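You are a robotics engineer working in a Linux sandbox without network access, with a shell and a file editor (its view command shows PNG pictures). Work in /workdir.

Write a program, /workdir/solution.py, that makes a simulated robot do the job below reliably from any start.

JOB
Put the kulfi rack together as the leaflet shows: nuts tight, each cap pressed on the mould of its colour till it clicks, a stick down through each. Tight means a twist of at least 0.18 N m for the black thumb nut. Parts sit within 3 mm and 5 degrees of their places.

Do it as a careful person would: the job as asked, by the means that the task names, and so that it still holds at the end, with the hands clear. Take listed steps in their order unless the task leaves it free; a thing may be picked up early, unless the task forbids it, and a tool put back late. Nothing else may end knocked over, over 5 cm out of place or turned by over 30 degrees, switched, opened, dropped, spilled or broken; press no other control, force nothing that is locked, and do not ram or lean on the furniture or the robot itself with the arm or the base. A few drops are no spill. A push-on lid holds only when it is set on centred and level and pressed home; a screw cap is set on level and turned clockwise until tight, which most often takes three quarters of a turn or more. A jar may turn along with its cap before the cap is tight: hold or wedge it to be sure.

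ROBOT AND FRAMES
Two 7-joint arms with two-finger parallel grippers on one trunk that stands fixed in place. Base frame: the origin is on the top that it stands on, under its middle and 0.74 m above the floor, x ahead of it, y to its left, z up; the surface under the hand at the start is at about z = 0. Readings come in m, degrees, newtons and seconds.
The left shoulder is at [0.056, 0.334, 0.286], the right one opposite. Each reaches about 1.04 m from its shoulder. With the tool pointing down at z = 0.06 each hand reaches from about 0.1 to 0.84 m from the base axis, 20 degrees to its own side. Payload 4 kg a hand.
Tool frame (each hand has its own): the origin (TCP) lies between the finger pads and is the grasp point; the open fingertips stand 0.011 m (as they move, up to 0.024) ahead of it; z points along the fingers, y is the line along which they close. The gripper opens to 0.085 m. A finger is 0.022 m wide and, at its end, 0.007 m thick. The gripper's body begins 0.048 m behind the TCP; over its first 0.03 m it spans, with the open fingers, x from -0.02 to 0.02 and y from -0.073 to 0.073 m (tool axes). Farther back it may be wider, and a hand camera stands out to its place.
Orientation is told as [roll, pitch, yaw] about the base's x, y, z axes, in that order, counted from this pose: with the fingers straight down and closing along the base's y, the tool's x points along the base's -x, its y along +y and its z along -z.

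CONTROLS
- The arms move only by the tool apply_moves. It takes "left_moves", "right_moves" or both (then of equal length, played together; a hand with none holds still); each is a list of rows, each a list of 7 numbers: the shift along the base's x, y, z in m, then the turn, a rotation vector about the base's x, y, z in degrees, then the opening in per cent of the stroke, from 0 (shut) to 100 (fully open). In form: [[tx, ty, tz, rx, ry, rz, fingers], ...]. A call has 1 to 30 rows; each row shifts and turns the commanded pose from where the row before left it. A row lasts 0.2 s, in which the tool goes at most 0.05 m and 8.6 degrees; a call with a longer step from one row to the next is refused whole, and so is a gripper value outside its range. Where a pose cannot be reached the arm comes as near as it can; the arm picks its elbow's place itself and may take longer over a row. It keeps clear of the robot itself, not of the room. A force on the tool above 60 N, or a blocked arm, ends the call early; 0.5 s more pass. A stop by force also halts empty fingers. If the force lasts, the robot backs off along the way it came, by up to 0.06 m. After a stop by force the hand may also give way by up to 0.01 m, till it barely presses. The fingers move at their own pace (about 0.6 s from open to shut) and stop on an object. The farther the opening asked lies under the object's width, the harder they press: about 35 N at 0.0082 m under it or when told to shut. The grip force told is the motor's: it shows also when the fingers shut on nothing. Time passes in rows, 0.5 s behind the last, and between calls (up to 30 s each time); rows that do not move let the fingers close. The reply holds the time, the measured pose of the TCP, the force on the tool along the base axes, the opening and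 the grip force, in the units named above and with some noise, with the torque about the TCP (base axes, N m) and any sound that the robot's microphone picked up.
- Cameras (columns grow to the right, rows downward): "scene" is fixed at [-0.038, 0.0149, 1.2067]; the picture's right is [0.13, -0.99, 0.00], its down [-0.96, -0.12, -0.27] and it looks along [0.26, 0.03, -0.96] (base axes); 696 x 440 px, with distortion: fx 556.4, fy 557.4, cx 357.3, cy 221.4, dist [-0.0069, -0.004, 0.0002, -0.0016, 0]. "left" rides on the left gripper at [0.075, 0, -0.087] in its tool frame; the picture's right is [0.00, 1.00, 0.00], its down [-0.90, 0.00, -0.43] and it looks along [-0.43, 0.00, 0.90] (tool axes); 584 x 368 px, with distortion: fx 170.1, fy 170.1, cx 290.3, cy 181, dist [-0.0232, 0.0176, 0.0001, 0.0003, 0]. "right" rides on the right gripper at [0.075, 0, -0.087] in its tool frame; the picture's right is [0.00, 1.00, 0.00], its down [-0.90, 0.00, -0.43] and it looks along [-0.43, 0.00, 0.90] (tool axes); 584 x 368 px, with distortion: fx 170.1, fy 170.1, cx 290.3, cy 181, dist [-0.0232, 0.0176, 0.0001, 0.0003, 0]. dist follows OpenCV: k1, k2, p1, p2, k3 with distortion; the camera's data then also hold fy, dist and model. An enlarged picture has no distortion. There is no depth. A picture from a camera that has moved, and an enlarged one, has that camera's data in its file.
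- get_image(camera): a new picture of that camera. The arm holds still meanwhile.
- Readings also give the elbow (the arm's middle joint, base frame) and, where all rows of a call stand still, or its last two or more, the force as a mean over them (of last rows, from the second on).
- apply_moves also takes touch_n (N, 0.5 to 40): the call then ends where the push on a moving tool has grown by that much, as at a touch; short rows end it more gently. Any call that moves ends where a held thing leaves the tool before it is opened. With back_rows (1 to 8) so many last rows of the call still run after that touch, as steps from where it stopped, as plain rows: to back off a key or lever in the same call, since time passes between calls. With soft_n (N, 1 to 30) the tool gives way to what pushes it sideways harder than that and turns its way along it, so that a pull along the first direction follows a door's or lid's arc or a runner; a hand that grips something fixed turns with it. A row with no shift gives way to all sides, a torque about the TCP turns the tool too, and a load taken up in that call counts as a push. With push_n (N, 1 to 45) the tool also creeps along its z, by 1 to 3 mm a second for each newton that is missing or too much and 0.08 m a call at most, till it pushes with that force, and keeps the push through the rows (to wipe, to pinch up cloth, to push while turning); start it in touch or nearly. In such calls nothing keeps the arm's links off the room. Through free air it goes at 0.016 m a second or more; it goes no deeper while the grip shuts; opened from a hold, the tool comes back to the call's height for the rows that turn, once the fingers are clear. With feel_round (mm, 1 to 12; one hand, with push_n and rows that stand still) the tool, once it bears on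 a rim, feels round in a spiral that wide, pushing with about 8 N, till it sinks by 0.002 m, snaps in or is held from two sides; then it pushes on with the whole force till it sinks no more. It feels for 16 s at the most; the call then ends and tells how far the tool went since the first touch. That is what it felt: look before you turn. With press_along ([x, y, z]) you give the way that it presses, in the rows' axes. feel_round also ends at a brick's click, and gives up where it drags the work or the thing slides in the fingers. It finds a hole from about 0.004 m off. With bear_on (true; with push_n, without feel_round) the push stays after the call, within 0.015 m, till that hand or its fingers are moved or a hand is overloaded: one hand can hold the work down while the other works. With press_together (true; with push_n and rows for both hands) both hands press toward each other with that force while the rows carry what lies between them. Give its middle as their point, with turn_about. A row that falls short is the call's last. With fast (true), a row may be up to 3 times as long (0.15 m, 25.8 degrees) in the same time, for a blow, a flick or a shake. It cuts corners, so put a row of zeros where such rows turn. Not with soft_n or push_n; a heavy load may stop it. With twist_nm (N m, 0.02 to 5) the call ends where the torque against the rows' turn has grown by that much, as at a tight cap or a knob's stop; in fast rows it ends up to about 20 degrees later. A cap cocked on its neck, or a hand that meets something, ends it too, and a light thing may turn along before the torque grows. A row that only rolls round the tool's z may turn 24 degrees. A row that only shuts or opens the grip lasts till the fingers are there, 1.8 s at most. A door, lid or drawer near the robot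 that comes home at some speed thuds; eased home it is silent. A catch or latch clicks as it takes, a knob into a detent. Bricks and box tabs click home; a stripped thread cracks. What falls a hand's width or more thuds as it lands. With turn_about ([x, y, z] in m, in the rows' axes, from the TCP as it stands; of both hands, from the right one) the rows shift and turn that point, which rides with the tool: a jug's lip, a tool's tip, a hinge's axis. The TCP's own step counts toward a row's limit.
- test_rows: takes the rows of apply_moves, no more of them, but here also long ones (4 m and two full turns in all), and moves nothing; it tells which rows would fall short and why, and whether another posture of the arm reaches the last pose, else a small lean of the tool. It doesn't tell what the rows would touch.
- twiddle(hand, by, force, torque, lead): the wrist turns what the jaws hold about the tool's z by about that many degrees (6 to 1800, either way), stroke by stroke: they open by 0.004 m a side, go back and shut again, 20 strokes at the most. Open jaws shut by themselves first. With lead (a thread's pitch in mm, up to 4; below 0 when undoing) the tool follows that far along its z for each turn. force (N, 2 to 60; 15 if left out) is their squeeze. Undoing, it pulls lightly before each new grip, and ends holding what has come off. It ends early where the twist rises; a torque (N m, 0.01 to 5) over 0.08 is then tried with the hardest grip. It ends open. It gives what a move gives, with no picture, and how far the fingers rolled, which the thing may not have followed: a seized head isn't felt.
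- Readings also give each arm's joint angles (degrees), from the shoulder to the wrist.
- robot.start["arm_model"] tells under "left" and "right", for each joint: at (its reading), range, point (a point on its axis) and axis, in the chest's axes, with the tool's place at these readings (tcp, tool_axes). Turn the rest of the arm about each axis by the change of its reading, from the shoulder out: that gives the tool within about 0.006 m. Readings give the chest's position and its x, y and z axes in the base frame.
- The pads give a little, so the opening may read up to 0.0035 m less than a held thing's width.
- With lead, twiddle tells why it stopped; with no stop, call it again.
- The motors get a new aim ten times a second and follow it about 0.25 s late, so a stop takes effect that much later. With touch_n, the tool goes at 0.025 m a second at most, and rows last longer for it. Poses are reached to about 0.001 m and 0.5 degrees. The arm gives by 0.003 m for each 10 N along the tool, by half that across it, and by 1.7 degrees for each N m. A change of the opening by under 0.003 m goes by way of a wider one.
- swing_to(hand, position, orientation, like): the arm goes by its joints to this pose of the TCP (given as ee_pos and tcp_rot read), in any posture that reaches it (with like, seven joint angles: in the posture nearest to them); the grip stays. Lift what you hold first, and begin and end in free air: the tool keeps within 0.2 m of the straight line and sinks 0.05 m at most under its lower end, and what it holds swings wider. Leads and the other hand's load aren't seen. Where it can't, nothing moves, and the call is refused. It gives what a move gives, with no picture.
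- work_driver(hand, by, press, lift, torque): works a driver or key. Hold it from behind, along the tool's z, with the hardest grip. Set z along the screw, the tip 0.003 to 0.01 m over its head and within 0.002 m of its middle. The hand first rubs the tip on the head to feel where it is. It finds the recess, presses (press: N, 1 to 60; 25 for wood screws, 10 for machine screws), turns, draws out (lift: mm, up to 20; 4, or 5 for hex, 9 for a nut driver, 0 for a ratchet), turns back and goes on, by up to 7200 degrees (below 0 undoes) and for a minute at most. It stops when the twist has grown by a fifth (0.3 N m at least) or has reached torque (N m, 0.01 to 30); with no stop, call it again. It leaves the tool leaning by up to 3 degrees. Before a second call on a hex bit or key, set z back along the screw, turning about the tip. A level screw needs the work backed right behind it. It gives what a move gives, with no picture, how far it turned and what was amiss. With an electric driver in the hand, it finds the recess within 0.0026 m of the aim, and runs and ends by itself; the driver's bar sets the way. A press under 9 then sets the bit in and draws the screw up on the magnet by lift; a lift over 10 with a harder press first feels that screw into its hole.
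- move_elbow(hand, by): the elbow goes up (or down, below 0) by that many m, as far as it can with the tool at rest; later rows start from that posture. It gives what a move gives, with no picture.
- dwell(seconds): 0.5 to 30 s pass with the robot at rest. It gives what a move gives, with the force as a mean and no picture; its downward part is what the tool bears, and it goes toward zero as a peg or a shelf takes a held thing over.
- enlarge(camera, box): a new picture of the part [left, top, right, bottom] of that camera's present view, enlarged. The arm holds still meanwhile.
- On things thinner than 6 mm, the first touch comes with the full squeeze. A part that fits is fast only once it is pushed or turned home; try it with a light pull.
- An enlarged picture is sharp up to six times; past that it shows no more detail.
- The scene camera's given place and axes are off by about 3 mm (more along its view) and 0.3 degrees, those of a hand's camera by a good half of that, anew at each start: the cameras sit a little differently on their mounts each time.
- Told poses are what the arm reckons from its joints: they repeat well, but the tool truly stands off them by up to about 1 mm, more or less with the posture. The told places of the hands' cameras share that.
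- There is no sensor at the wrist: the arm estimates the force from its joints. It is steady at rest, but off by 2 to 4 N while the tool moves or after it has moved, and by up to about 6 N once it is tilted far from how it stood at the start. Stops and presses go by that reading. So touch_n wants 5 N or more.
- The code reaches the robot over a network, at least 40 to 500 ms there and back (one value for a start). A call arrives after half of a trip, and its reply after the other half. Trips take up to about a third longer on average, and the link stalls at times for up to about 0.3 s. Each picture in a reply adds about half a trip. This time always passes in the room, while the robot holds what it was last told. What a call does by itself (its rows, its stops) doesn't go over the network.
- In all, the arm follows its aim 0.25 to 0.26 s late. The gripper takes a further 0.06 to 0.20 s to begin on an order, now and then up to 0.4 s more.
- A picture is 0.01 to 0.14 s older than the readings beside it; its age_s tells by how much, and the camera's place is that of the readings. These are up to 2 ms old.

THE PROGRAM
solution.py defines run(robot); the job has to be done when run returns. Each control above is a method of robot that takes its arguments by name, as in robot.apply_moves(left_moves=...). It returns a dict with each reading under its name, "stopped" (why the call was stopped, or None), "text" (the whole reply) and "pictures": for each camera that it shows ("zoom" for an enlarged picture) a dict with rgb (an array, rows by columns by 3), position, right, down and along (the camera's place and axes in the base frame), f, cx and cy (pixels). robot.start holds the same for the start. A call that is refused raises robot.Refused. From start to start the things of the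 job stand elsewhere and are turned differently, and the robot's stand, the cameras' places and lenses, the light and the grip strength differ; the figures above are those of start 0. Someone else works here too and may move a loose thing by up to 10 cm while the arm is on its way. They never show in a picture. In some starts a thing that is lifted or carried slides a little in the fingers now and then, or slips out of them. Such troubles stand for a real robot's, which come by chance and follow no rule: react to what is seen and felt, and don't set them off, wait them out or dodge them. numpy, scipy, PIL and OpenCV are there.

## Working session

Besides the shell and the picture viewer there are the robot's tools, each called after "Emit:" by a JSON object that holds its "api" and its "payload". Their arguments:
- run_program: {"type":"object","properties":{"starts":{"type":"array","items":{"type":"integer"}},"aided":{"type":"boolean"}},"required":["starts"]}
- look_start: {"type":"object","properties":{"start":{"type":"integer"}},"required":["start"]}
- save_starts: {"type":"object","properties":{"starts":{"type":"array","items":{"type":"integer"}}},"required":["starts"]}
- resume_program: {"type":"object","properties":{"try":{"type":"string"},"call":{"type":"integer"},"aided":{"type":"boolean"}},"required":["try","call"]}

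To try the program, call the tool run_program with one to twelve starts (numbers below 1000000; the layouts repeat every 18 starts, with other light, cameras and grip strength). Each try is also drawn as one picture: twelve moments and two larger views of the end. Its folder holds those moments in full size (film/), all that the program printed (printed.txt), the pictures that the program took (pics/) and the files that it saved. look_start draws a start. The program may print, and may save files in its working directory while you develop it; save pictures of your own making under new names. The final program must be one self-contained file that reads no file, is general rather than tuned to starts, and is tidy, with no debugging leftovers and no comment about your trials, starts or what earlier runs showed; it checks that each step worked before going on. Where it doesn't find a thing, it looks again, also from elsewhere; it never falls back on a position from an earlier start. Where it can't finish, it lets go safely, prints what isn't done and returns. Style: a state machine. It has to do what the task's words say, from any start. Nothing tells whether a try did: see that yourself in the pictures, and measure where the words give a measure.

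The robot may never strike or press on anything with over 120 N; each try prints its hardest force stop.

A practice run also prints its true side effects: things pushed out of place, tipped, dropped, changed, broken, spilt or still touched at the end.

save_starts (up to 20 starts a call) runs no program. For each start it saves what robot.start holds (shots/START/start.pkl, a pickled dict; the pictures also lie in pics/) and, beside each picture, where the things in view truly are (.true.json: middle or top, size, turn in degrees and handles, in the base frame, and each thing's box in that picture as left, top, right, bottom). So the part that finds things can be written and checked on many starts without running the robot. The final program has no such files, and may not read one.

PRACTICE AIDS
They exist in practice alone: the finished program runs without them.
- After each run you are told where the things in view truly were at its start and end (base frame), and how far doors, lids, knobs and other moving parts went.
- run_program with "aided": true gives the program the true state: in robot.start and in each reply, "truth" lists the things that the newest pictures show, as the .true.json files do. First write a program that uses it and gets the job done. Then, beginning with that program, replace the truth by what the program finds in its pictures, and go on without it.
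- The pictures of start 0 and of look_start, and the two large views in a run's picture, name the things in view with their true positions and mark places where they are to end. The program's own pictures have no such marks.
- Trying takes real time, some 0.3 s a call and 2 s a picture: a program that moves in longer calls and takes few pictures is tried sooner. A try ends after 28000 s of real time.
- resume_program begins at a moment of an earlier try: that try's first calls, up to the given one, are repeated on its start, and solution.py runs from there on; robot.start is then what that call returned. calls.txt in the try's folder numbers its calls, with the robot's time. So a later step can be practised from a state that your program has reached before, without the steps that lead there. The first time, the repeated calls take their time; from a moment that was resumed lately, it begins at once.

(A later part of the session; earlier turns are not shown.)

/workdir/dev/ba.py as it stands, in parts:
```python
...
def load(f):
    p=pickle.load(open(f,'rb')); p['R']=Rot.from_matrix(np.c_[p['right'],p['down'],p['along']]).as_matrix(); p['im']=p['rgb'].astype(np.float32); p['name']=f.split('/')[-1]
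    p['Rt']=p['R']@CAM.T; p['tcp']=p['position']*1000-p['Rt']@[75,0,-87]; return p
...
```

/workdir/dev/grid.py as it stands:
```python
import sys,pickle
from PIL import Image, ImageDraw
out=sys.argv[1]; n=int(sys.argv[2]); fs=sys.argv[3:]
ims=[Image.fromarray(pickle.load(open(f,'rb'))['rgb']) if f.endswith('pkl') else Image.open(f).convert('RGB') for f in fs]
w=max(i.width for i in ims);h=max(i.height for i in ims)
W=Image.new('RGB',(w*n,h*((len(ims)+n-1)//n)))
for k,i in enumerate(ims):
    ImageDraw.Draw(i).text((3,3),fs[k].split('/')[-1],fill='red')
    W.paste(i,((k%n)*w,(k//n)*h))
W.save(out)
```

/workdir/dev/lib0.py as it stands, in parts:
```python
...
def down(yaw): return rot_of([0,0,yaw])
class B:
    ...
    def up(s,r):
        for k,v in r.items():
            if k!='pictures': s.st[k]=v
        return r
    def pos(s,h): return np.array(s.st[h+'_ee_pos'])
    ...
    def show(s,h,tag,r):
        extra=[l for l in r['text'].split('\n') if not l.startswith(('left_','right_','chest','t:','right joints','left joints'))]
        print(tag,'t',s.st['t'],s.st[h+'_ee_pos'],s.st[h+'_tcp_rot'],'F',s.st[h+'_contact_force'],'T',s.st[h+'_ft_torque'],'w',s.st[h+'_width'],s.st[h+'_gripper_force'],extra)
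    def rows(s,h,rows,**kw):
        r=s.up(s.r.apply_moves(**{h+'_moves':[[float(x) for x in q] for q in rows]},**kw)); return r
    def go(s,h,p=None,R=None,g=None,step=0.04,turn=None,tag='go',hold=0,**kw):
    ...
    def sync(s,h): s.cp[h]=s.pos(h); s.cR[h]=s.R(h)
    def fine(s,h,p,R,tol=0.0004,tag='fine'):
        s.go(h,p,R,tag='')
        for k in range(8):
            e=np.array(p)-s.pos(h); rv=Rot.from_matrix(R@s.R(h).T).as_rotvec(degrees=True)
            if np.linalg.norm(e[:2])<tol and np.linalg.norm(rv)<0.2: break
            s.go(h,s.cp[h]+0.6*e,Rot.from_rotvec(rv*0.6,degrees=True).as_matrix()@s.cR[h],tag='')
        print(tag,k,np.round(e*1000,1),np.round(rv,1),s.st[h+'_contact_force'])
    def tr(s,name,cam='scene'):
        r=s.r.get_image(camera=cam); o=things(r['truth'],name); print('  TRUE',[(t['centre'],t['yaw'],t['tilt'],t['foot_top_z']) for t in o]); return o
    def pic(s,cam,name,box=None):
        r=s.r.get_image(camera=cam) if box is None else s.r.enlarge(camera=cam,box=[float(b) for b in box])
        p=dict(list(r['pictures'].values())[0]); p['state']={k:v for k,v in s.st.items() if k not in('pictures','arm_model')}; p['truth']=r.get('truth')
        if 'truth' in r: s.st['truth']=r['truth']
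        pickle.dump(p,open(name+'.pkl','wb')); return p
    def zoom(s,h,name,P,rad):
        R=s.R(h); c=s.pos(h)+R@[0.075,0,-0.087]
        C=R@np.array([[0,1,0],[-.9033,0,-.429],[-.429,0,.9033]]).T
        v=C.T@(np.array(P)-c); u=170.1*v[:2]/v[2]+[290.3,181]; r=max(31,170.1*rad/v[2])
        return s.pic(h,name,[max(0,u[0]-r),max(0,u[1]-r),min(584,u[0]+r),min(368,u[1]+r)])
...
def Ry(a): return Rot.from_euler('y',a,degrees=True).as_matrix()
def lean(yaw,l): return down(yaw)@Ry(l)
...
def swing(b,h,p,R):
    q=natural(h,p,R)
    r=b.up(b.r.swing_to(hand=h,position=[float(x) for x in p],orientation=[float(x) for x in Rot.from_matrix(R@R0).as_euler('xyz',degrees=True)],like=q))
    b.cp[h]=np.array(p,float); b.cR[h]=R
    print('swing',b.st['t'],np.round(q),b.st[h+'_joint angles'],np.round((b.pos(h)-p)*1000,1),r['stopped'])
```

Emit:
{"api": "run_program", "payload": {"starts": [12], "aided": true}}

```text
start 12: the program ran to its end; ended at 86 s after 65 calls; force stops 0; side effects: kulfi nut is still touched; picture: runs/010_start12/film.png
truly, at the start (base frame, m): kulfi rack base middle [0.354, -0.027, 0.031], turned -91.0 degrees; holed guide middle [0.284, -0.347, 0.022], turned -92.0 degrees; pink kulfi mould middle [0.103, 0.219, 0.035], turned 70.0 degrees; bamboo stick middle [0.363, -0.24, 0.069], turned -92.0 degrees; green kulfi mould middle [0.365, 0.514, 0.035], turned 15.0 degrees; bamboo stick middle [0.361, -0.28, 0.069], turned -92.0 degrees; orange kulfi mould middle [0.278, 0.32, 0.039], turned 176.0 degrees; bamboo stick middle [0.36, -0.32, 0.069], turned -92.0 degrees; blue kulfi mould middle [0.266, 0.102, 0.035], turned -6.0 degrees; bamboo stick middle [0.358, -0.36, 0.069], turned -92.0 degrees; black thumb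 nut middle [0.272, -0.148, 0.009], turned -59.0 degrees; black thumb nut middle [0.2, -0.393, 0.009], turned -13.0 degrees; pink mould cap middle [0.304, 0.245, 0.016], turned -8.0 degrees; green mould cap middle [0.508, 0.238, 0.012], turned -62.0 degrees; orange mould cap middle [0.592, 0.387, 0.012], turned -23.0 degrees; blue mould cap middle [0.186, 0.266, 0.012], turned 166.0 degrees
truly, at the end (base frame, m): kulfi rack base middle [0.353, -0.028, 0.031], turned -91.0 degrees; holed guide middle [0.353, -0.027, 0.051], turned -91.0 degrees; pink kulfi mould middle [0.103, 0.219, 0.035], turned 70.0 degrees; bamboo stick middle [0.367, -0.242, 0.069], turned -93.0 degrees; green kulfi mould middle [0.365, 0.514, 0.035], turned 15.0 degrees; bamboo stick middle [0.365, -0.282, 0.069], turned -93.0 degrees; orange kulfi mould middle [0.278, 0.32, 0.039], turned 176.0 degrees; bamboo stick middle [0.361, -0.32, 0.069], turned -93.0 degrees; blue kulfi mould middle [0.266, 0.102, 0.035], turned -6.0 degrees; black thumb nut middle [0.351, -0.153, 0.067], turned 51.0 degrees; pink mould cap middle [0.304, 0.245, 0.016], turned -8.0 degrees; green mould cap middle [0.508, 0.238, 0.012], turned -62.0 degrees; orange mould cap middle [0.592, 0.387, 0.012], turned -23.0 degrees; blue mould cap middle [0.186, 0.266, 0.012], turned 166.0 degrees; brown tray middle [0.349, -0.349, 0.017], turned -93.0 degrees; leaflet middle [0.59, -0.029, 0.133], turned -92.0 degrees
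0.0321] [0.0, 26.8, -92.7] F [0.1, 1.0, 1.7] T [-0.26, -0.04, 0.12] w 0.0678 0.0 []
[-50.4, 38.7, -17.9, 139.3, -32.9, 21.2, 154.7]
grip t 23.9 [0.2831, -0.3538, 0.0346] [-0.2, 26.8, -92.7] F [-2.3, -2.4, 8.3] T [-0.22, 0.17, 0.12] w 0.056 41.3 []
lift t 25.8 [0.2839, -0.3533, 0.0618] [0.2, 26.8, -92.5] F [0.2, 1.7, -0.2] T [-0.35, 0.01, 0.04] w 0.056 41.7 []
  TRUE [([0.284, -0.346, 0.169], -93.0, 1, [0.167, 0.172])]
fine 7 [ 0.1  0.1 -0.4] [ 0.1 -0.   0.3] [0.0, 0.8, -0.7]
place t 42.6 [0.3543, -0.034, 0.0745] [0.0, 27.2, -91.2] F [0.2, 1.3, 0.9] T [-0.36, 0.01, 0.2] w 0.056 41.0 ["stopped in row 5 (right hand): the force on the tool changed by as much as was asked; the commanded pose now lies on the row's line, as far along as the tool got"]
[ 0.35385615 -0.03362005  0.05824658]
  TRUE [([0.355, -0.027, 0.062], -91.0, 1, [0.057, 0.067])]
open t 44.6 [0.3545, -0.034, 0.0746] [0.0, 27.3, -91.2] F [0.5, 0.8, 1.9] T [-0.29, 0.06, 0.05] w 0.0685 0.2 []
  TRUE [([0.354, -0.027, 0.051], -91.0, 0, [0.049, 0.053])]
  TRUE [([0.354, -0.027, 0.031], -91.0, 0, [0.0, 0.063])]
fine 4 [ 0.1 -0.2 -0.2] [0.1 0.1 0. ] [1.3, 0.6, 1.5]
fine 2 [-0.1 -0.3  0.2] [ 0.1 -0.   0. ] [-0.3, 0.7, 0.7]
grip t 59.8 [0.2724, -0.1488, 0.0299] [0.0, 0.0, -60.0] F [-0.6, -0.4, 1.7] T [-0.08, 0.0, 0.04] w 0.0259 42.2 []
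fine 6 [-0.3  0.2  0.3] [ 0.1 -0.1  0. ] [-0.3, 1.3, -0.8]
touch t 73.5 [0.3516, -0.1534, 0.0886] [-0.1, 0.0, -60.0] F [-0.5, 0.9, 0.9] T [-0.22, -0.04, 0.12] w 0.0259 42.2 ["stopped in row 11 (right hand): the force on the tool changed by as much as was asked; the commanded pose now lies on the row's line, as far along as the tool got"]
  TRUE [([0.351, -0.153, 0.068], -59.0, 0, [0.059, 0.077]), ([0.2, -0.393, 0.009], -13.0, 0, [0.0, 0.018])]
turn t 76.1 [0.3508, -0.1536, 0.0887] [-0.1, 0.0, -109.7] F [-2.8, -0.7, 7.3] T [0.06, 0.07, 0.17] w 0.0259 41.9 []
turn t 78.2 [0.3502, -0.1526, 0.0884] [-0.1, -0.1, -159.9] F [-2.8, 1.4, 3.9] T [-0.19, -0.11, 0.06] w 0.0259 41.6 []
turn t 80.4 [0.3503, -0.1519, 0.0883] [-0.1, -0.2, 150.5] F [-5.5, 5.2, 6.6] T [-0.3, -0.17, -0.03] w 0.0259 42.1 []
turn t 82.5 [0.3511, -0.1513, 0.0882] [0.0, -0.2, 100.4] F [-1.9, 3.9, 1.3] T [0.14, 0.01, 0.09] w 0.0259 42.1 []
turn t 84.9 [0.352, -0.1514, 0.0882] [0.1, -0.3, 50.3] F [-1.6, 3.9, 5.3] T [-0.11, 0.02, 0.04] w 0.0259 42.1 []
  TRUE [([0.351, -0.153, 0.067], 51.0, 0, [0.058, 0.077]), ([0.2, -0.393, 0.009], -13.0, 0, [0.0, 0.018])]
  TRUE [([0.353, -0.028, 0.031], -91.0, 0, [0.0, 0.063])]
```

```bash
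cd /workdir; cd $(ls -d runs/*/ | tail -1); pwd; head -8 printed.txt; tail -1 calls.txt; python3 ../../dev/grid.py ../../dev/g.png 3 a?.pkl n?.pkl
```

```text
/workdir/runs/010_start12
swing 6.6 [-35.  -1.   0. 109.   0.  72.  35.] [-45.3, -0.4, -9.9, 108.3, 0.1, 72.0, 35.5] [ 0.3 -0.4  0.3] None
fine 7 [-0.4 -0.1  0. ] [-0.2 -0.1  0.2] [-1.1, 0.7, 1.5]
down t 22.0 [0.2834, -0.3532, 0.0321] [0.0, 26.8, -92.7] F [0.1, 1.0, 1.7] T [-0.26, -0.04, 0.12] w 0.0678 0.0 []
[-50.4, 38.7, -17.9, 139.3, -32.9, 21.2, 154.7]
grip t 23.9 [0.2831, -0.3538, 0.0346] [-0.2, 26.8, -92.7] F [-2.3, -2.4, 8.3] T [-0.22, 0.17, 0.12] w 0.056 41.3 []
lift t 25.8 [0.2839, -0.3533, 0.0618] [0.2, 26.8, -92.5] F [0.2, 1.7, -0.2] T [-0.35, 0.01, 0.04] w 0.056 41.7 []
  TRUE [([0.284, -0.346, 0.169], -93.0, 1, [0.167, 0.172])]
fine 7 [ 0.1  0.1 -0.4] [ 0.1 -0.   0.3] [0.0, 0.8, -0.7]
65 86.1 s get_image
```

View /workdir/dev/g.png

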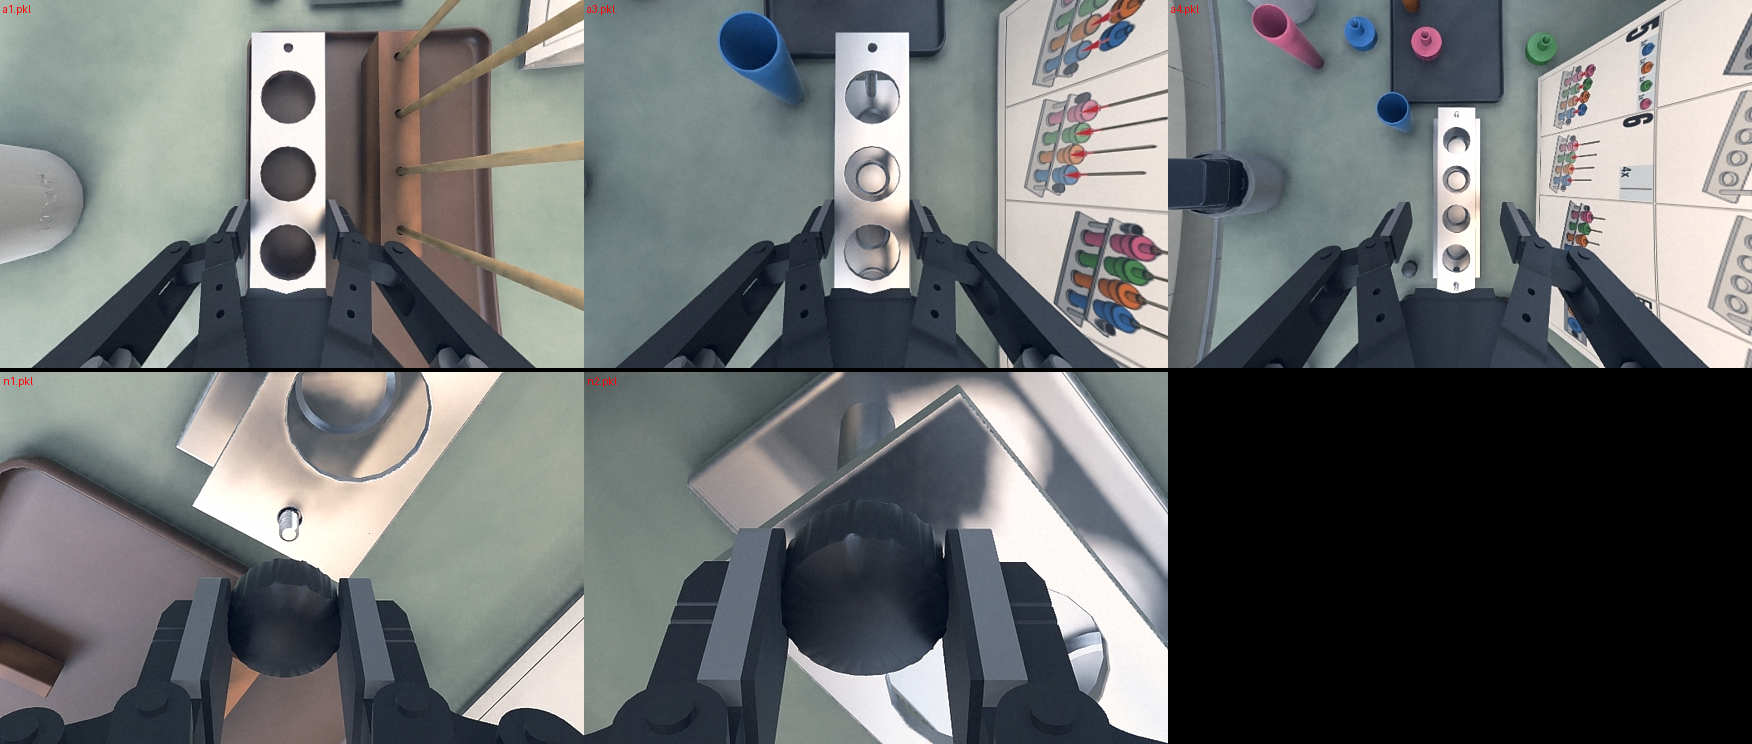

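```bash
cd /workdir
cat dev/lib0.py > solution.py; cat >> solution.py <<'E'
def run(robot):
    b=B(robot); h='right'
    p=b.pos(h)
    b.go(h,p+[0,0,0.004],step=0.001,touch_n=5,tag='pull'); b.go(h,hold=3,tag='rest'); b.tr('nut',h); b.tr('base',h)
    b.go(h,p,step=0.001,tag='back')
    for k in range(3):
        t=time.time()
        r=b.up(robot.twiddle(hand=h,by=1800,force=20,torque=0.25,lead=1.0)); b.show(h,'tw',r); print(time.time()-t,r['stopped']); b.tr('nut',h); b.tr('base',h)
        if r['stopped']: break
    b.zoom(h,'n4',b.pos(h)-[0,0,0.03],0.03)
E
```

```text
(no output)
```

Emit:
{"api": "resume_program", "payload": {"try": "runs/010_start12", "call": 62, "aided": true}}

```text
start 12: the program ran to its end; ended at 263 s after 15 calls; force stops 0; side effects: none; picture: runs/011_start12/film.png
truly, at the start (base frame, m): kulfi rack base middle [0.354, -0.027, 0.031], turned -91.0 degrees; holed guide middle [0.284, -0.347, 0.022], turned -92.0 degrees; pink kulfi mould middle [0.103, 0.219, 0.035], turned 70.0 degrees; bamboo stick middle [0.363, -0.24, 0.069], turned -92.0 degrees; green kulfi mould middle [0.365, 0.514, 0.035], turned 15.0 degrees; bamboo stick middle [0.361, -0.28, 0.069], turned -92.0 degrees; orange kulfi mould middle [0.278, 0.32, 0.039], turned 176.0 degrees; bamboo stick middle [0.36, -0.32, 0.069], turned -92.0 degrees; blue kulfi mould middle [0.266, 0.102, 0.035], turned -6.0 degrees; bamboo stick middle [0.358, -0.36, 0.069], turned -92.0 degrees; black thumb nut middle [0.272, -0.148, 0.009], turned -59.0 degrees; black thumb nut middle [0.2, -0.393, 0.009], turned -13.0 degrees; pink mould cap middle [0.304, 0.245, 0.016], turned -8.0 degrees; green mould cap middle [0.508, 0.238, 0.012], turned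 -62.0 degrees; orange mould cap middle [0.592, 0.387, 0.012], turned -23.0 degrees; blue mould cap middle [0.186, 0.266, 0.012], turned 166.0 degrees
truly, at the end (base frame, m): kulfi rack base middle [0.353, -0.028, 0.031], turned -91.0 degrees; holed guide middle [0.353, -0.027, 0.051], turned -91.0 degrees; pink kulfi mould middle [0.103, 0.219, 0.035], turned 70.0 degrees; bamboo stick middle [0.367, -0.242, 0.069], turned -93.0 degrees; green kulfi mould middle [0.365, 0.514, 0.035], turned 15.0 degrees; bamboo stick middle [0.365, -0.282, 0.069], turned -93.0 degrees; orange kulfi mould middle [0.278, 0.32, 0.039], turned 176.0 degrees; bamboo stick middle [0.361, -0.32, 0.069], turned -93.0 degrees; blue kulfi mould middle [0.266, 0.102, 0.035], turned -6.0 degrees; bamboo stick middle [0.362, -0.36, 0.069], turned -93.0 degrees; black thumb nut middle [0.351, -0.153, 0.062], turned -85.0 degrees; black thumb nut middle [0.2, -0.393, 0.009], turned -13.0 degrees; pink mould cap middle [0.304, 0.245, 0.016], turned -8.0 degrees; green mould cap middle [0.508, 0.238, 0.012], turned -62.0 degrees; orange mould cap middle [0.592, 0.387, 0.012], turned -23.0 degrees; blue mould cap middle [0.186, 0.266, 0.012], turned 166.0 degrees
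pull t 86.2 [0.3519, -0.1515, 0.088] [0.1, -0.3, 50.3] F [-0.6, 3.1, 0.7] T [-0.08, -0.07, 0.06] w 0.0259 41.3 ["stopped in row 2 (right hand): the force on the tool changed by as much as was asked; the commanded pose now lies on the row's line, as far along as the tool got"]
rest t 87.8 [0.3519, -0.1515, 0.088] [0.1, -0.3, 50.4] F [-0.2, 5.2, 0.9] T [-0.14, 0.0, 0.06] w 0.0259 42.5 []
  TRUE [([0.351, -0.153, 0.067], 51.0, 0, [0.058, 0.077]), ([0.2, -0.393, 0.009], -13.0, 0, [0.0, 0.018])]
  TRUE [([0.353, -0.028, 0.031], -91.0, 0, [0.0, 0.063])]
back t 90.0 [0.3519, -0.1515, 0.088] [0.0, -0.3, 50.4] F [0.7, 4.1, -0.2] T [-0.03, 0.12, 0.11] w 0.0259 41.8 []
tw t 150.1 [0.3507, -0.1524, 0.0851] [0.5, 0.1, -19.5] F [-0.6, 1.5, -0.3] T [-0.22, -0.15, 0.09] w 0.0387 0.0 ['fingers rolled: 790.0', 'strokes: 5']
46.78222966194153 None
  TRUE [([0.351, -0.153, 0.065], -19.0, 0, [0.056, 0.074]), ([0.2, -0.393, 0.009], -13.0, 0, [0.0, 0.018])]
  TRUE [([0.353, -0.028, 0.031], -91.0, 0, [0.0, 0.063])]
tw t 223.3 [0.3507, -0.1523, 0.0823] [-0.3, -0.5, -19.5] F [-0.3, 1.1, 0.6] T [-0.22, 0.09, 0.1] w 0.0387 0.0 ['fingers rolled: 900.0', 'strokes: 6']
62.65076303482056 None
  TRUE [([0.351, -0.153, 0.063], 162.0, 0, [0.054, 0.072]), ([0.2, -0.393, 0.009], -13.0, 0, [0.0, 0.018])]
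  TRUE [([0.353, -0.028, 0.031], -91.0, 0, [0.0, 0.063])]
tw t 261.7 [0.3499, -0.1523, 0.0827] [0.6, 0.6, 153.7] F [0.4, 1.1, 0.4] T [-0.28, 0.1, 0.04] w 0.0387 0.0 ['fingers rolled: 234.0', 'strokes: 4', 'stopped: the twist at the wrist rose to the torque asked for']
31.96374249458313 the twist at the wrist rose to the torque asked for
  TRUE [([0.351, -0.153, 0.062], -85.0, 0, [0.053, 0.071]), ([0.2, -0.393, 0.009], -13.0, 0, [0.0, 0.018])]
  TRUE [([0.353, -0.028, 0.031], -91.0, 0, [0.0, 0.063])]
```

```bash
cd /workdir; tail -1 runs/011_start12/calls.txt
cat dev/lib0.py > solution.py; cat >> solution.py <<'E'
def run(robot):
    b=B(robot); h='right'
    b.go(h,b.pos(h)+[0,0,.15],tag='')
    swing(b,h,[0.3,-0.5,0.3],down(180))
    h='left'; a=np.radians(-91.1); ax=np.array([np.cos(a),np.sin(a),0]); C=np.array([.3532,-.0278,0]); S=C+ax*.029; up=np.array([0,0,1.])
    R=down(90); M=np.array([.277,.3195,.004])
    b.go(h,M+up*.2,R,g=80,tag=''); b.fine(h,M+up*.075,R); b.go(h,g=0,tag='grip')
    b.go(h,M+up*.18,R,tag=''); b.zoom(h,'m1',b.pos(h)-up*.03,.04); R=down(88.9)
    b.go(h,S+up*.18,R,tag=''); b.pic(h,'m2',[150,20,430,300]); b.fine(h,S+up*.135,R)
    b.go(h,S+up*.08,R,touch_n=6,tag='mould'); b.go(h,g=70,tag='open'); b.go(h,S+up*.18,R,tag=''); b.tr('orange kulfi',h)
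    K=np.array([.5915,.3865,0])
    b.go(h,K+up*.18,R,g=85,tag=''); b.fine(h,K+up*.0235,R); b.go(h,g=0,tag='grip')
    b.go(h,K+up*.18,R,tag=''); b.go(h,[.35,.2,.18],R,tag=''); b.go(h,S+up*.15,R,tag=''); b.zoom(h,'m3',b.pos(h)-up*.04,.06)
    b.fine(h,S+up*.107,R); b.go(h,S+up*.09,R,touch_n=6,step=.002,tag='cap'); b.tr('orange mould cap',h)
    for f in(10,16,24,32):
        r=b.go(h,push_n=f,hold=5,tag='push%d'%f); b.tr('orange mould cap',h)
        if 'click' in r['text']: print({k:v for k,v in r.items() if 'click' in str(v)+k and k!='text'}); break
    b.go(h,g=80,tag='open'); b.go(h,S+up*.2,R,tag=''); b.tr('orange',h)
    b.go(h,[.3,.45,.25],R,tag='')
    h='right'; R=down(178); s=b.tr('stick')[0]; K=np.array(s['centre'])*[1,1,0]
    b.go(h,K+up*.2,R,g=30,tag=''); b.pic(h,'m4',[190,60,390,260]); b.fine(h,K+up*.135,R); b.go(h,g=0,tag='grip')
    b.go(h,K+up*.2,R,step=.01,tag='lift'); b.go(h,K+up*.28,R,tag=''); b.tr('stick')
    b.go(h,S+up*.28,R,tag=''); b.fine(h,S+up*.235,R); b.pic(h,'m5',[230,140,350,260]); b.tr('stick',h)
    b.go(h,S+up*.135,R,touch_n=6,tag='stick'); b.tr('stick',h)
    b.go(h,S+up*.135,R,touch_n=12,tag='stick'); b.tr('stick',h)
    b.go(h,g=30,tag='open'); b.go(h,S+up*.2,R,tag=''); b.tr('stick',h);  b.pic(h,'m6',[190,60,390,260])
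E
```

```text
77 263.0 s enlarge
```

Emit:
{"api": "resume_program", "payload": {"try": "runs/011_start12", "call": 74, "aided": true}}

```text
start 12: the program ran to its end; ended at 397 s after 95 calls; force stops 0; side effects: none; picture: runs/012_start12/film.png
truly, at the start (base frame, m): kulfi rack base middle [0.354, -0.027, 0.031], turned -91.0 degrees; holed guide middle [0.284, -0.347, 0.022], turned -92.0 degrees; pink kulfi mould middle [0.103, 0.219, 0.035], turned 70.0 degrees; bamboo stick middle [0.363, -0.24, 0.069], turned -92.0 degrees; green kulfi mould middle [0.365, 0.514, 0.035], turned 15.0 degrees; bamboo stick middle [0.361, -0.28, 0.069], turned -92.0 degrees; orange kulfi mould middle [0.278, 0.32, 0.039], turned 176.0 degrees; bamboo stick middle [0.36, -0.32, 0.069], turned -92.0 degrees; blue kulfi mould middle [0.266, 0.102, 0.035], turned -6.0 degrees; bamboo stick middle [0.358, -0.36, 0.069], turned -92.0 degrees; black thumb nut middle [0.272, -0.148, 0.009], turned -59.0 degrees; black thumb nut middle [0.2, -0.393, 0.009], turned -13.0 degrees; pink mould cap middle [0.304, 0.245, 0.016], turned -8.0 degrees; green mould cap middle [0.508, 0.238, 0.012], turned -62.0 degrees; orange mould cap middle [0.592, 0.387, 0.012], turned -23.0 degrees; blue mould cap middle [0.186, 0.266, 0.012], turned 166.0 degrees
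truly, at the end (base frame, m): kulfi rack base middle [0.353, -0.028, 0.031], turned -91.0 degrees; holed guide middle [0.353, -0.028, 0.051], turned -91.0 degrees; pink kulfi mould middle [0.103, 0.219, 0.035], turned 70.0 degrees; bamboo stick middle [0.353, -0.056, 0.077], turned -93.0 degrees; green kulfi mould middle [0.365, 0.514, 0.035], turned 15.0 degrees; bamboo stick middle [0.365, -0.282, 0.069], turned -93.0 degrees; bamboo stick middle [0.362, -0.32, 0.069], turned -93.0 degrees; blue kulfi mould middle [0.266, 0.102, 0.035], turned -6.0 degrees; bamboo stick middle [0.362, -0.36, 0.069], turned -93.0 degrees; black thumb nut middle [0.351, -0.153, 0.062], turned -85.0 degrees; black thumb nut middle [0.2, -0.393, 0.009], turned -13.0 degrees; pink mould cap middle [0.304, 0.245, 0.016], turned -8.0 degrees; green mould cap middle [0.508, 0.238, 0.012], turned -62.0 degrees; orange mould cap middle [0.353, -0.056, 0.082], turned -23.0 degrees; blue mould cap middle [0.186, 0.266, 0.012], turned 166.0 degrees; leaflet middle [0.59, -0.029, 0.133], turned -92.0 degrees
77, 0.0891] [0.0, 0.1, 88.6] F [0.3, -0.7, -1.1] T [0.2, 0.0, -0.11] w 0.0675 0.1 []
  TRUE [([0.353, -0.056, 0.043], 175.0, 0, [0.008, 0.078]), ([0.353, -0.056, 0.082], -22.0, 0, [0.07, 0.094])]
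  TRUE [([0.367, -0.242, 0.069], -93.0, 2, [0.004, 0.134]), ([0.365, -0.282, 0.069], -93.0, 2, [0.004, 0.134]), ([0.361, -0.32, 0.069], -93.0, 0, [0.004, 0.134]), ([0.362, -0.36, 0.069], -93.0, 2, [0.004, 0.134])]
fine 7 [0.3 0.2 0. ] [-0.1  0.  -0.2] [-0.9, -0.8, -0.4]
grip t 369.4 [0.3679, -0.2417, 0.1349] [-0.3, 0.0, 177.7] F [-0.7, 0.1, -0.6] T [0.1, -0.05, 0.12] w 0.0048 38.6 []
lift t 371.6 [0.3674, -0.2426, 0.2004] [0.3, 0.2, 178.1] F [1.0, 0.3, 0.0] T [-0.07, 0.16, 0.04] w 0.0048 38.6 []
  TRUE [([0.367, -0.243, 0.214], -92.0, 1, [0.149, 0.279]), ([0.365, -0.282, 0.069], -93.0, 2, [0.004, 0.134]), ([0.362, -0.32, 0.069], -93.0, 0, [0.004, 0.134]), ([0.362, -0.36, 0.069], -93.0, 2, [0.004, 0.134])]
fine 7 [-0.4 -0.3 -0.2] [0.1 0.1 0. ] [0.5, 0.5, 0.5]
  TRUE [([0.351, -0.057, 0.168], -92.0, 2, [0.103, 0.234]), ([0.365, -0.282, 0.069], -93.0, 2, [0.004, 0.134]), ([0.362, -0.32, 0.069], -93.0, 0, [0.004, 0.134]), ([0.362, -0.36, 0.069], -93.0, 2, [0.004, 0.134])]
stick t 390.6 [0.3528, -0.0572, 0.1431] [0.0, -0.2, 178.0] F [-1.4, -0.7, 1.9] T [-0.01, -0.05, -0.03] w 0.0048 38.7 ["stopped in row 3 (right hand): the force on the tool changed by as much as was asked; the commanded pose now lies on the row's line, as far along as the tool got"]
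  TRUE [([0.352, -0.058, 0.077], -92.0, 2, [0.012, 0.142]), ([0.365, -0.282, 0.069], -93.0, 2, [0.004, 0.134]), ([0.362, -0.32, 0.069], -93.0, 0, [0.004, 0.134]), ([0.362, -0.36, 0.069], -93.0, 2, [0.004, 0.134])]
stick t 392.5 [0.3538, -0.0569, 0.1429] [0.0, 0.3, 178.0] F [-0.7, -0.4, 2.7] T [-0.13, -0.01, 0.04] w 0.0048 38.8 ["stopped in row 1 (right hand): the force on the tool changed by as much as was asked; the commanded pose now lies on the row's line, as far along as the tool got"]
  TRUE [([0.352, -0.057, 0.077], -92.0, 3, [0.012, 0.142]), ([0.365, -0.282, 0.069], -93.0, 2, [0.004, 0.134]), ([0.362, -0.32, 0.069], -93.0, 0, [0.004, 0.134]), ([0.362, -0.36, 0.069], -93.0, 2, [0.004, 0.134])]
open t 394.2 [0.3527, -0.0571, 0.1429] [0.0, 0.2, 178.0] F [-1.4, 0.2, 1.0] T [-0.14, -0.26, 0.01] w 0.0259 0.0 []
  TRUE [([0.353, -0.056, 0.077], -93.0, 3, [0.012, 0.142]), ([0.365, -0.282, 0.069], -93.0, 2, [0.004, 0.134]), ([0.362, -0.32, 0.069], -93.0, 0, [0.004, 0.134]), ([0.362, -0.36, 0.069], -93.0, 2, [0.004, 0.134])]
```

```bash
cd /workdir; cd $(ls -d runs/*/ | tail -1); pwd; head -18 printed.txt | cut -c1-260; python3 ../../dev/grid.py ../../dev/g.png 3 m?.pkl
```

```text
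/workdir/runs/012_start12
swing 268.9 [-35.  -1.   0. 109.  -0.  72.  35.] [-8.4, -1.6, 26.5, 109.5, 0.9, 71.8, 34.6] [ 0.4  0.1 -0.3] None
fine 7 [ 0.  -0.3 -0.7] [-0.1 -0.2 -0. ] [-1.4, -0.3, 0.3]
grip t 283.8 [0.2772, 0.3187, 0.0791] [-0.2, 0.0, 90.0] F [-0.8, 0.0, -0.3] T [-0.01, -0.08, -0.05] w 0.0454 41.5 []
fine 3 [-0.4  0.1 -0.3] [ 0.   0.  -0.1] [-0.3, -0.8, -0.2]
mould t 296.9 [0.3529, -0.057, 0.0831] [0.0, 0.1, 89.2] F [-1.2, 0.0, -0.6] T [-0.08, -0.07, 0.13] w 0.0454 41.8 ["stopped in row 2 (left hand): the force on the tool changed by as much as was asked; the commanded pose now lies on the row's line, as far along 
open t 298.2 [0.3529, -0.057, 0.083] [0.0, 0.1, 89.2] F [-1.4, 0.2, -0.7] T [-0.08, -0.1, 0.12] w 0.0592 0.0 []
  TRUE [([0.352, -0.056, 0.043], 174.0, 0, [0.008, 0.078])]
fine 7 [ 0.3  0.  -0.1] [ 0.2  0.1 -0.4] [-0.4, -0.3, -0.2]
grip t 317.5 [0.5919, 0.3865, 0.0239] [0.1, 0.3, 88.7] F [-1.1, 0.0, -0.4] T [0.02, 0.01, 0.02] w 0.0531 41.6 []
fine 4 [0.2 0.  0.2] [-0.  -0.1 -0.1] [-0.2, -0.4, -1.4]
cap t 334.3 [0.3526, -0.0564, 0.0937] [0.2, 0.0, 89.0] F [-0.5, 0.0, 0.5] T [0.14, 0.09, -0.21] w 0.0531 42.1 ['heard: snap', "stopped in row 9 (left hand): the force on the tool changed by as much as was asked; the commanded pose now lies on the row's line, a
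  TRUE [([0.353, -0.057, 0.082], -23.0, 1, [0.07, 0.095])]
push10 t 336.8 [0.3529, -0.057, 0.0934] [0.3, 0.0, 89.0] F [-3.5, 2.4, 9.5] T [0.14, 0.23, -0.13] w 0.0531 41.9 []
  TRUE [([0.353, -0.057, 0.082], -23.0, 1, [0.07, 0.094])]
push16 t 339.3 [0.3529, -0.057, 0.0933] [0.2, 0.1, 88.9] F [-4.2, 3.3, 15.2] T [0.04, 0.24, -0.09] w 0.0531 41.4 []
  TRUE [([0.353, -0.057, 0.082], -23.0, 1, [0.07, 0.094])]
push24 t 341.8 [0.353, -0.0571, 0.0932] [0.2, 0.1, 88.9] F [-6.0, 5.3, 22.8] T [0.1, 0.24, -0.08] w 0.0531 42.1 []
  TRUE [([0.353, -0.057, 0.082], -23.0, 1, [0.069, 0.094])]
```

View /workdir/dev/g.png

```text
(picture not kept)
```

```bash
cd /workdir
python3 - <<'E'
import json,glob,pickle
seen={}
for f in glob.glob('/workdir/shots/*/pics/*.true.json'):
    for t in json.load(open(f))['things']:
        if not any(k in t['name'] for k in('mould','stick','nut','guide','base')): seen[(t['name'],f.split('/')[3])]=t
for f in glob.glob('/workdir/runs/*/*.pkl'):
    T=pickle.load(open(f,'rb')).get('truth') or []
    for t in (T['things'] if isinstance(T,dict) else T):
        if not any(k in t['name'] for k in('mould','stick','nut','guide','base')): seen[(t['name'],'r')]=t
for k,t in seen.items(): print(k,t['centre'],t['size'],t['yaw'],t['foot_top_z'])
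E
cat dev/lib0.py > solution.py; cat >> solution.py <<'E'
def run(robot):
    b=B(robot); h='right'; P=np.array([.3509,-.1525,.088])
    def roll(a,g,rate=23.5,tag='',**kw):
        n=int(np.ceil(abs(a)/rate)); b.grip[h]=g
        r=b.rows(h,[[0,0,0,*(b.R(h)[:,2]*a/n),g]]*n,**kw); b.sync(h)
        if tag: b.show(h,tag,r)
        return r
    b.go(h,g=42,tag='')
    for k in range(6):
        roll(-280,42)
        b.go(h,P-[0,0,.00078*k+.0004],down(b.st['right_tcp_rot'][2]),tag='')
        b.go(h,g=26,tag='grip')
        r=roll(280,26,tag='roll',twist_nm=0.25)
    b.tr('nut',h); b.tr('base',h)
    b.go(h,g=42,tag=''); roll(-300,42); b.go(h,P-[0,0,.005],down(b.st['right_tcp_rot'][2]),tag=''); b.go(h,g=0,tag='grip')
    roll(190,0,tag='r')
    for k in range(22):
        roll(4,0); r=b.up(robot.dwell(seconds=0.5)); print(b.st['right_tcp_rot'][2],b.st['right_ft_torque'][2],r.get('heard'),end=' | ')
        if k%4==3: b.tr('nut',h); b.tr('base',h)
E
```

```text
('leaflet', '33') [0.566, -0.064, 0.133] [0.42, 0.193, 0.265] -95.0 [0.0, 0.265]
('leaflet', '22') [0.544, -0.14, 0.133] [0.42, 0.193, 0.265] -91.0 [0.0, 0.265]
('black tray', 'r') [0.339, 0.285, 0.006] [0.29, 0.2, 0.012] -90.0 [0.0, 0.012]
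('brown tray', 'r') [0.348, -0.35, 0.017] [0.3, 0.2, 0.034] -92.0 [0.0, 0.034]
('folded yellow t-shirt', 'r') [0.183, -0.759, 0.03] [0.163, 0.178, 0.02] -89.0 [0.018, 0.042]
('leaflet', 'r') [0.59, -0.029, 0.133] [0.42, 0.193, 0.265] -92.0 [0.0, 0.265]
```

Emit:
{"api": "resume_program", "payload": {"try": "runs/010_start12", "call": 62, "aided": true}}

```text
start 12: the program ran to its end; ended at 228 s after 86 calls; force stops 0; side effects: kulfi nut is still touched; picture: runs/013_start12/film.png
truly, at the start (base frame, m): kulfi rack base middle [0.354, -0.027, 0.031], turned -91.0 degrees; holed guide middle [0.284, -0.347, 0.022], turned -92.0 degrees; pink kulfi mould middle [0.103, 0.219, 0.035], turned 70.0 degrees; bamboo stick middle [0.363, -0.24, 0.069], turned -92.0 degrees; green kulfi mould middle [0.365, 0.514, 0.035], turned 15.0 degrees; bamboo stick middle [0.361, -0.28, 0.069], turned -92.0 degrees; orange kulfi mould middle [0.278, 0.32, 0.039], turned 176.0 degrees; bamboo stick middle [0.36, -0.32, 0.069], turned -92.0 degrees; blue kulfi mould middle [0.266, 0.102, 0.035], turned -6.0 degrees; bamboo stick middle [0.358, -0.36, 0.069], turned -92.0 degrees; black thumb nut middle [0.272, -0.148, 0.009], turned -59.0 degrees; black thumb nut middle [0.2, -0.393, 0.009], turned -13.0 degrees; pink mould cap middle [0.304, 0.245, 0.016], turned -8.0 degrees; green mould cap middle [0.508, 0.238, 0.012], turned -62.0 degrees; orange mould cap middle [0.592, 0.387, 0.012], turned -23.0 degrees; blue mould cap middle [0.186, 0.266, 0.012], turned 166.0 degrees
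truly, at the end (base frame, m): kulfi rack base middle [0.354, -0.029, 0.031], turned -91.0 degrees; holed guide middle [0.354, -0.028, 0.051], turned -91.0 degrees; pink kulfi mould middle [0.103, 0.219, 0.035], turned 70.0 degrees; bamboo stick middle [0.367, -0.242, 0.069], turned -93.0 degrees; green kulfi mould middle [0.365, 0.514, 0.035], turned 15.0 degrees; bamboo stick middle [0.365, -0.282, 0.069], turned -93.0 degrees; orange kulfi mould middle [0.278, 0.32, 0.039], turned 176.0 degrees; bamboo stick middle [0.361, -0.32, 0.069], turned -93.0 degrees; blue kulfi mould middle [0.266, 0.102, 0.035], turned -6.0 degrees; bamboo stick middle [0.362, -0.36, 0.069], turned -93.0 degrees; black thumb nut middle [0.352, -0.154, 0.062], turned -63.0 degrees; pink mould cap middle [0.304, 0.245, 0.016], turned -8.0 degrees; green mould cap middle [0.508, 0.238, 0.012], turned -62.0 degrees; orange mould cap middle [0.592, 0.387, 0.012], turned -23.0 degrees; blue mould cap middle [0.186, 0.266, 0.012], turned 166.0 degrees; brown tray middle [0.349, -0.349, 0.017], turned -93.0 degrees
.5] T [0.01, 0.02, -0.01] w 0.0253 11.5 []
roll t 109.5 [0.3494, -0.1535, 0.0862] [0.2, -0.1, 50.0] F [-2.0, 0.2, 1.2] T [-0.08, -0.05, 0.07] w 0.0253 11.8 []
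grip t 116.3 [0.35, -0.1541, 0.085] [-0.4, -0.2, -30.0] F [-1.0, -1.8, 2.0] T [-0.18, 0.1, 0.11] w 0.0256 14.5 []
roll t 120.7 [0.3505, -0.153, 0.0835] [0.0, 0.3, 50.1] F [0.0, -0.6, 0.8] T [-0.35, 0.09, 0.06] w 0.0253 12.2 []
grip t 127.3 [0.3504, -0.1525, 0.0852] [0.0, 0.3, -29.9] F [0.6, 0.9, 0.5] T [-0.34, 0.28, -0.02] w 0.0256 14.3 []
roll t 134.0 [0.3505, -0.1525, 0.0839] [0.2, -0.1, 49.9] F [2.5, -2.9, 2.0] T [-0.16, 0.36, 0.14] w 0.0253 12.3 []
grip t 140.4 [0.3505, -0.1514, 0.085] [-0.1, 0.0, -29.6] F [1.0, 3.9, -0.9] T [-0.3, -0.06, 0.16] w 0.0259 14.4 []
roll t 144.6 [0.3496, -0.1524, 0.0835] [-0.2, 0.0, 50.1] F [-0.6, -1.1, 1.1] T [-0.32, 0.14, 0.15] w 0.0253 12.7 []
grip t 151.2 [0.3508, -0.1527, 0.0834] [0.1, -0.2, -29.9] F [-0.2, 1.5, -0.5] T [-0.29, -0.1, 0.08] w 0.0256 13.8 []
roll t 155.5 [0.351, -0.1528, 0.0825] [-0.4, -0.1, 50.1] F [-0.5, -1.5, 0.6] T [-0.03, -0.11, 0.14] w 0.0253 13.1 []
  TRUE [([0.351, -0.153, 0.063], -145.0, 0, [0.054, 0.072])]
  TRUE [([0.353, -0.028, 0.031], -91.0, 0, [0.0, 0.063])]
grip t 166.5 [0.351, -0.1534, 0.0836] [-0.3, 0.1, -9.9] F [-1.7, -0.9, 0.2] T [-0.4, -0.1, 0.0] w 0.0253 41.8 []
r t 169.7 [0.3515, -0.1531, 0.0828] [-0.1, -0.4, 160.3] F [-1.8, -1.8, 0.8] T [0.0, 0.07, 0.1] w 0.0253 41.3 []
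156.2 0.22 None | 152.4 0.05 None | 148.3 0.12 None | 144.2 -0.02 None |   TRUE [([0.352, -0.153, 0.062], 10.0, 0, [0.053, 0.072]), ([0.2, -0.393, 0.009], -13.0, 0, [0.0, 0.018])]
  TRUE [([0.354, -0.028, 0.031], -91.0, 0, [0.0, 0.063])]
140.4 0.14 None | 136.4 0.12 None | 132.3 0.0 None | 128.4 0.07 None |   TRUE [([0.352, -0.153, 0.062], -6.0, 0, [0.053, 0.072]), ([0.2, -0.393, 0.009], -13.0, 0, [0.0, 0.018])]
  TRUE [([0.354, -0.028, 0.031], -91.0, 0, [0.0, 0.063])]
124.3 -0.01 None | 120.2 0.11 None | 116.6 0.08 None | 112.3 0.05 None |   TRUE [([0.352, -0.153, 0.062], -22.0, 0, [0.053, 0.071])]
  TRUE [([0.354, -0.028, 0.031], -91.0, 0, [0.0, 0.063])]
108.4 0.06 None | 104.3 -0.05 None | 100.5 0.17 None | 96.4 0.02 None |   TRUE [([0.352, -0.154, 0.062], -38.0, 0, [0.053, 0.071])]
  TRUE [([0.354, -0.029, 0.031], -91.0, 0, [0.0, 0.063])]
92.3 0.05 None | 88.5 0.05 None | 84.5 0.12 None | 80.4 0.18 None |   TRUE [([0.352, -0.154, 0.062], -54.0, 0, [0.053, 0.071])]
  TRUE [([0.354, -0.029, 0.031], -91.0, 0, [0.0, 0.063])]
76.5 0.11 None | 72.2 0.06 None |
```

```bash
cd /workdir; cd $(ls -d runs/*/ | tail -1); pwd; head -16 printed.txt | cut -c1-240
```

```text
/workdir/runs/013_start12
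grip t 93.3 [0.3505, -0.152, 0.0873] [0.0, 0.0, -29.9] F [1.9, 2.6, 0.9] T [-0.18, 0.11, 0.08] w 0.0256 12.9 []
roll t 97.5 [0.3499, -0.1527, 0.0862] [-0.2, -0.3, 50.0] F [-1.5, -3.7, 0.9] T [-0.13, 0.01, 0.11] w 0.0256 12.9 []
grip t 104.2 [0.3508, -0.1526, 0.0867] [0.0, 0.1, -29.9] F [1.7, 2.2, 0.5] T [0.01, 0.02, -0.01] w 0.0253 11.5 []
roll t 109.5 [0.3494, -0.1535, 0.0862] [0.2, -0.1, 50.0] F [-2.0, 0.2, 1.2] T [-0.08, -0.05, 0.07] w 0.0253 11.8 []
grip t 116.3 [0.35, -0.1541, 0.085] [-0.4, -0.2, -30.0] F [-1.0, -1.8, 2.0] T [-0.18, 0.1, 0.11] w 0.0256 14.5 []
roll t 120.7 [0.3505, -0.153, 0.0835] [0.0, 0.3, 50.1] F [0.0, -0.6, 0.8] T [-0.35, 0.09, 0.06] w 0.0253 12.2 []
grip t 127.3 [0.3504, -0.1525, 0.0852] [0.0, 0.3, -29.9] F [0.6, 0.9, 0.5] T [-0.34, 0.28, -0.02] w 0.0256 14.3 []
roll t 134.0 [0.3505, -0.1525, 0.0839] [0.2, -0.1, 49.9] F [2.5, -2.9, 2.0] T [-0.16, 0.36, 0.14] w 0.0253 12.3 []
grip t 140.4 [0.3505, -0.1514, 0.085] [-0.1, 0.0, -29.6] F [1.0, 3.9, -0.9] T [-0.3, -0.06, 0.16] w 0.0259 14.4 []
roll t 144.6 [0.3496, -0.1524, 0.0835] [-0.2, 0.0, 50.1] F [-0.6, -1.1, 1.1] T [-0.32, 0.14, 0.15] w 0.0253 12.7 []
grip t 151.2 [0.3508, -0.1527, 0.0834] [0.1, -0.2, -29.9] F [-0.2, 1.5, -0.5] T [-0.29, -0.1, 0.08] w 0.0256 13.8 []
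roll t 155.5 [0.351, -0.1528, 0.0825] [-0.4, -0.1, 50.1] F [-0.5, -1.5, 0.6] T [-0.03, -0.11, 0.14] w 0.0253 13.1 []
  TRUE [([0.351, -0.153, 0.063], -145.0, 0, [0.054, 0.072])]
  TRUE [([0.353, -0.028, 0.031], -91.0, 0, [0.0, 0.063])]
grip t 166.5 [0.351, -0.1534, 0.0836] [-0.3, 0.1, -9.9] F [-1.7, -0.9, 0.2] T [-0.4, -0.1, 0.0] w 0.0253 41.8 []
r t 169.7 [0.3515, -0.1531, 0.0828] [-0.1, -0.4, 160.3] F [-1.8, -1.8, 0.8] T [0.0, 0.07, 0.1] w 0.0253 41.3 []
```

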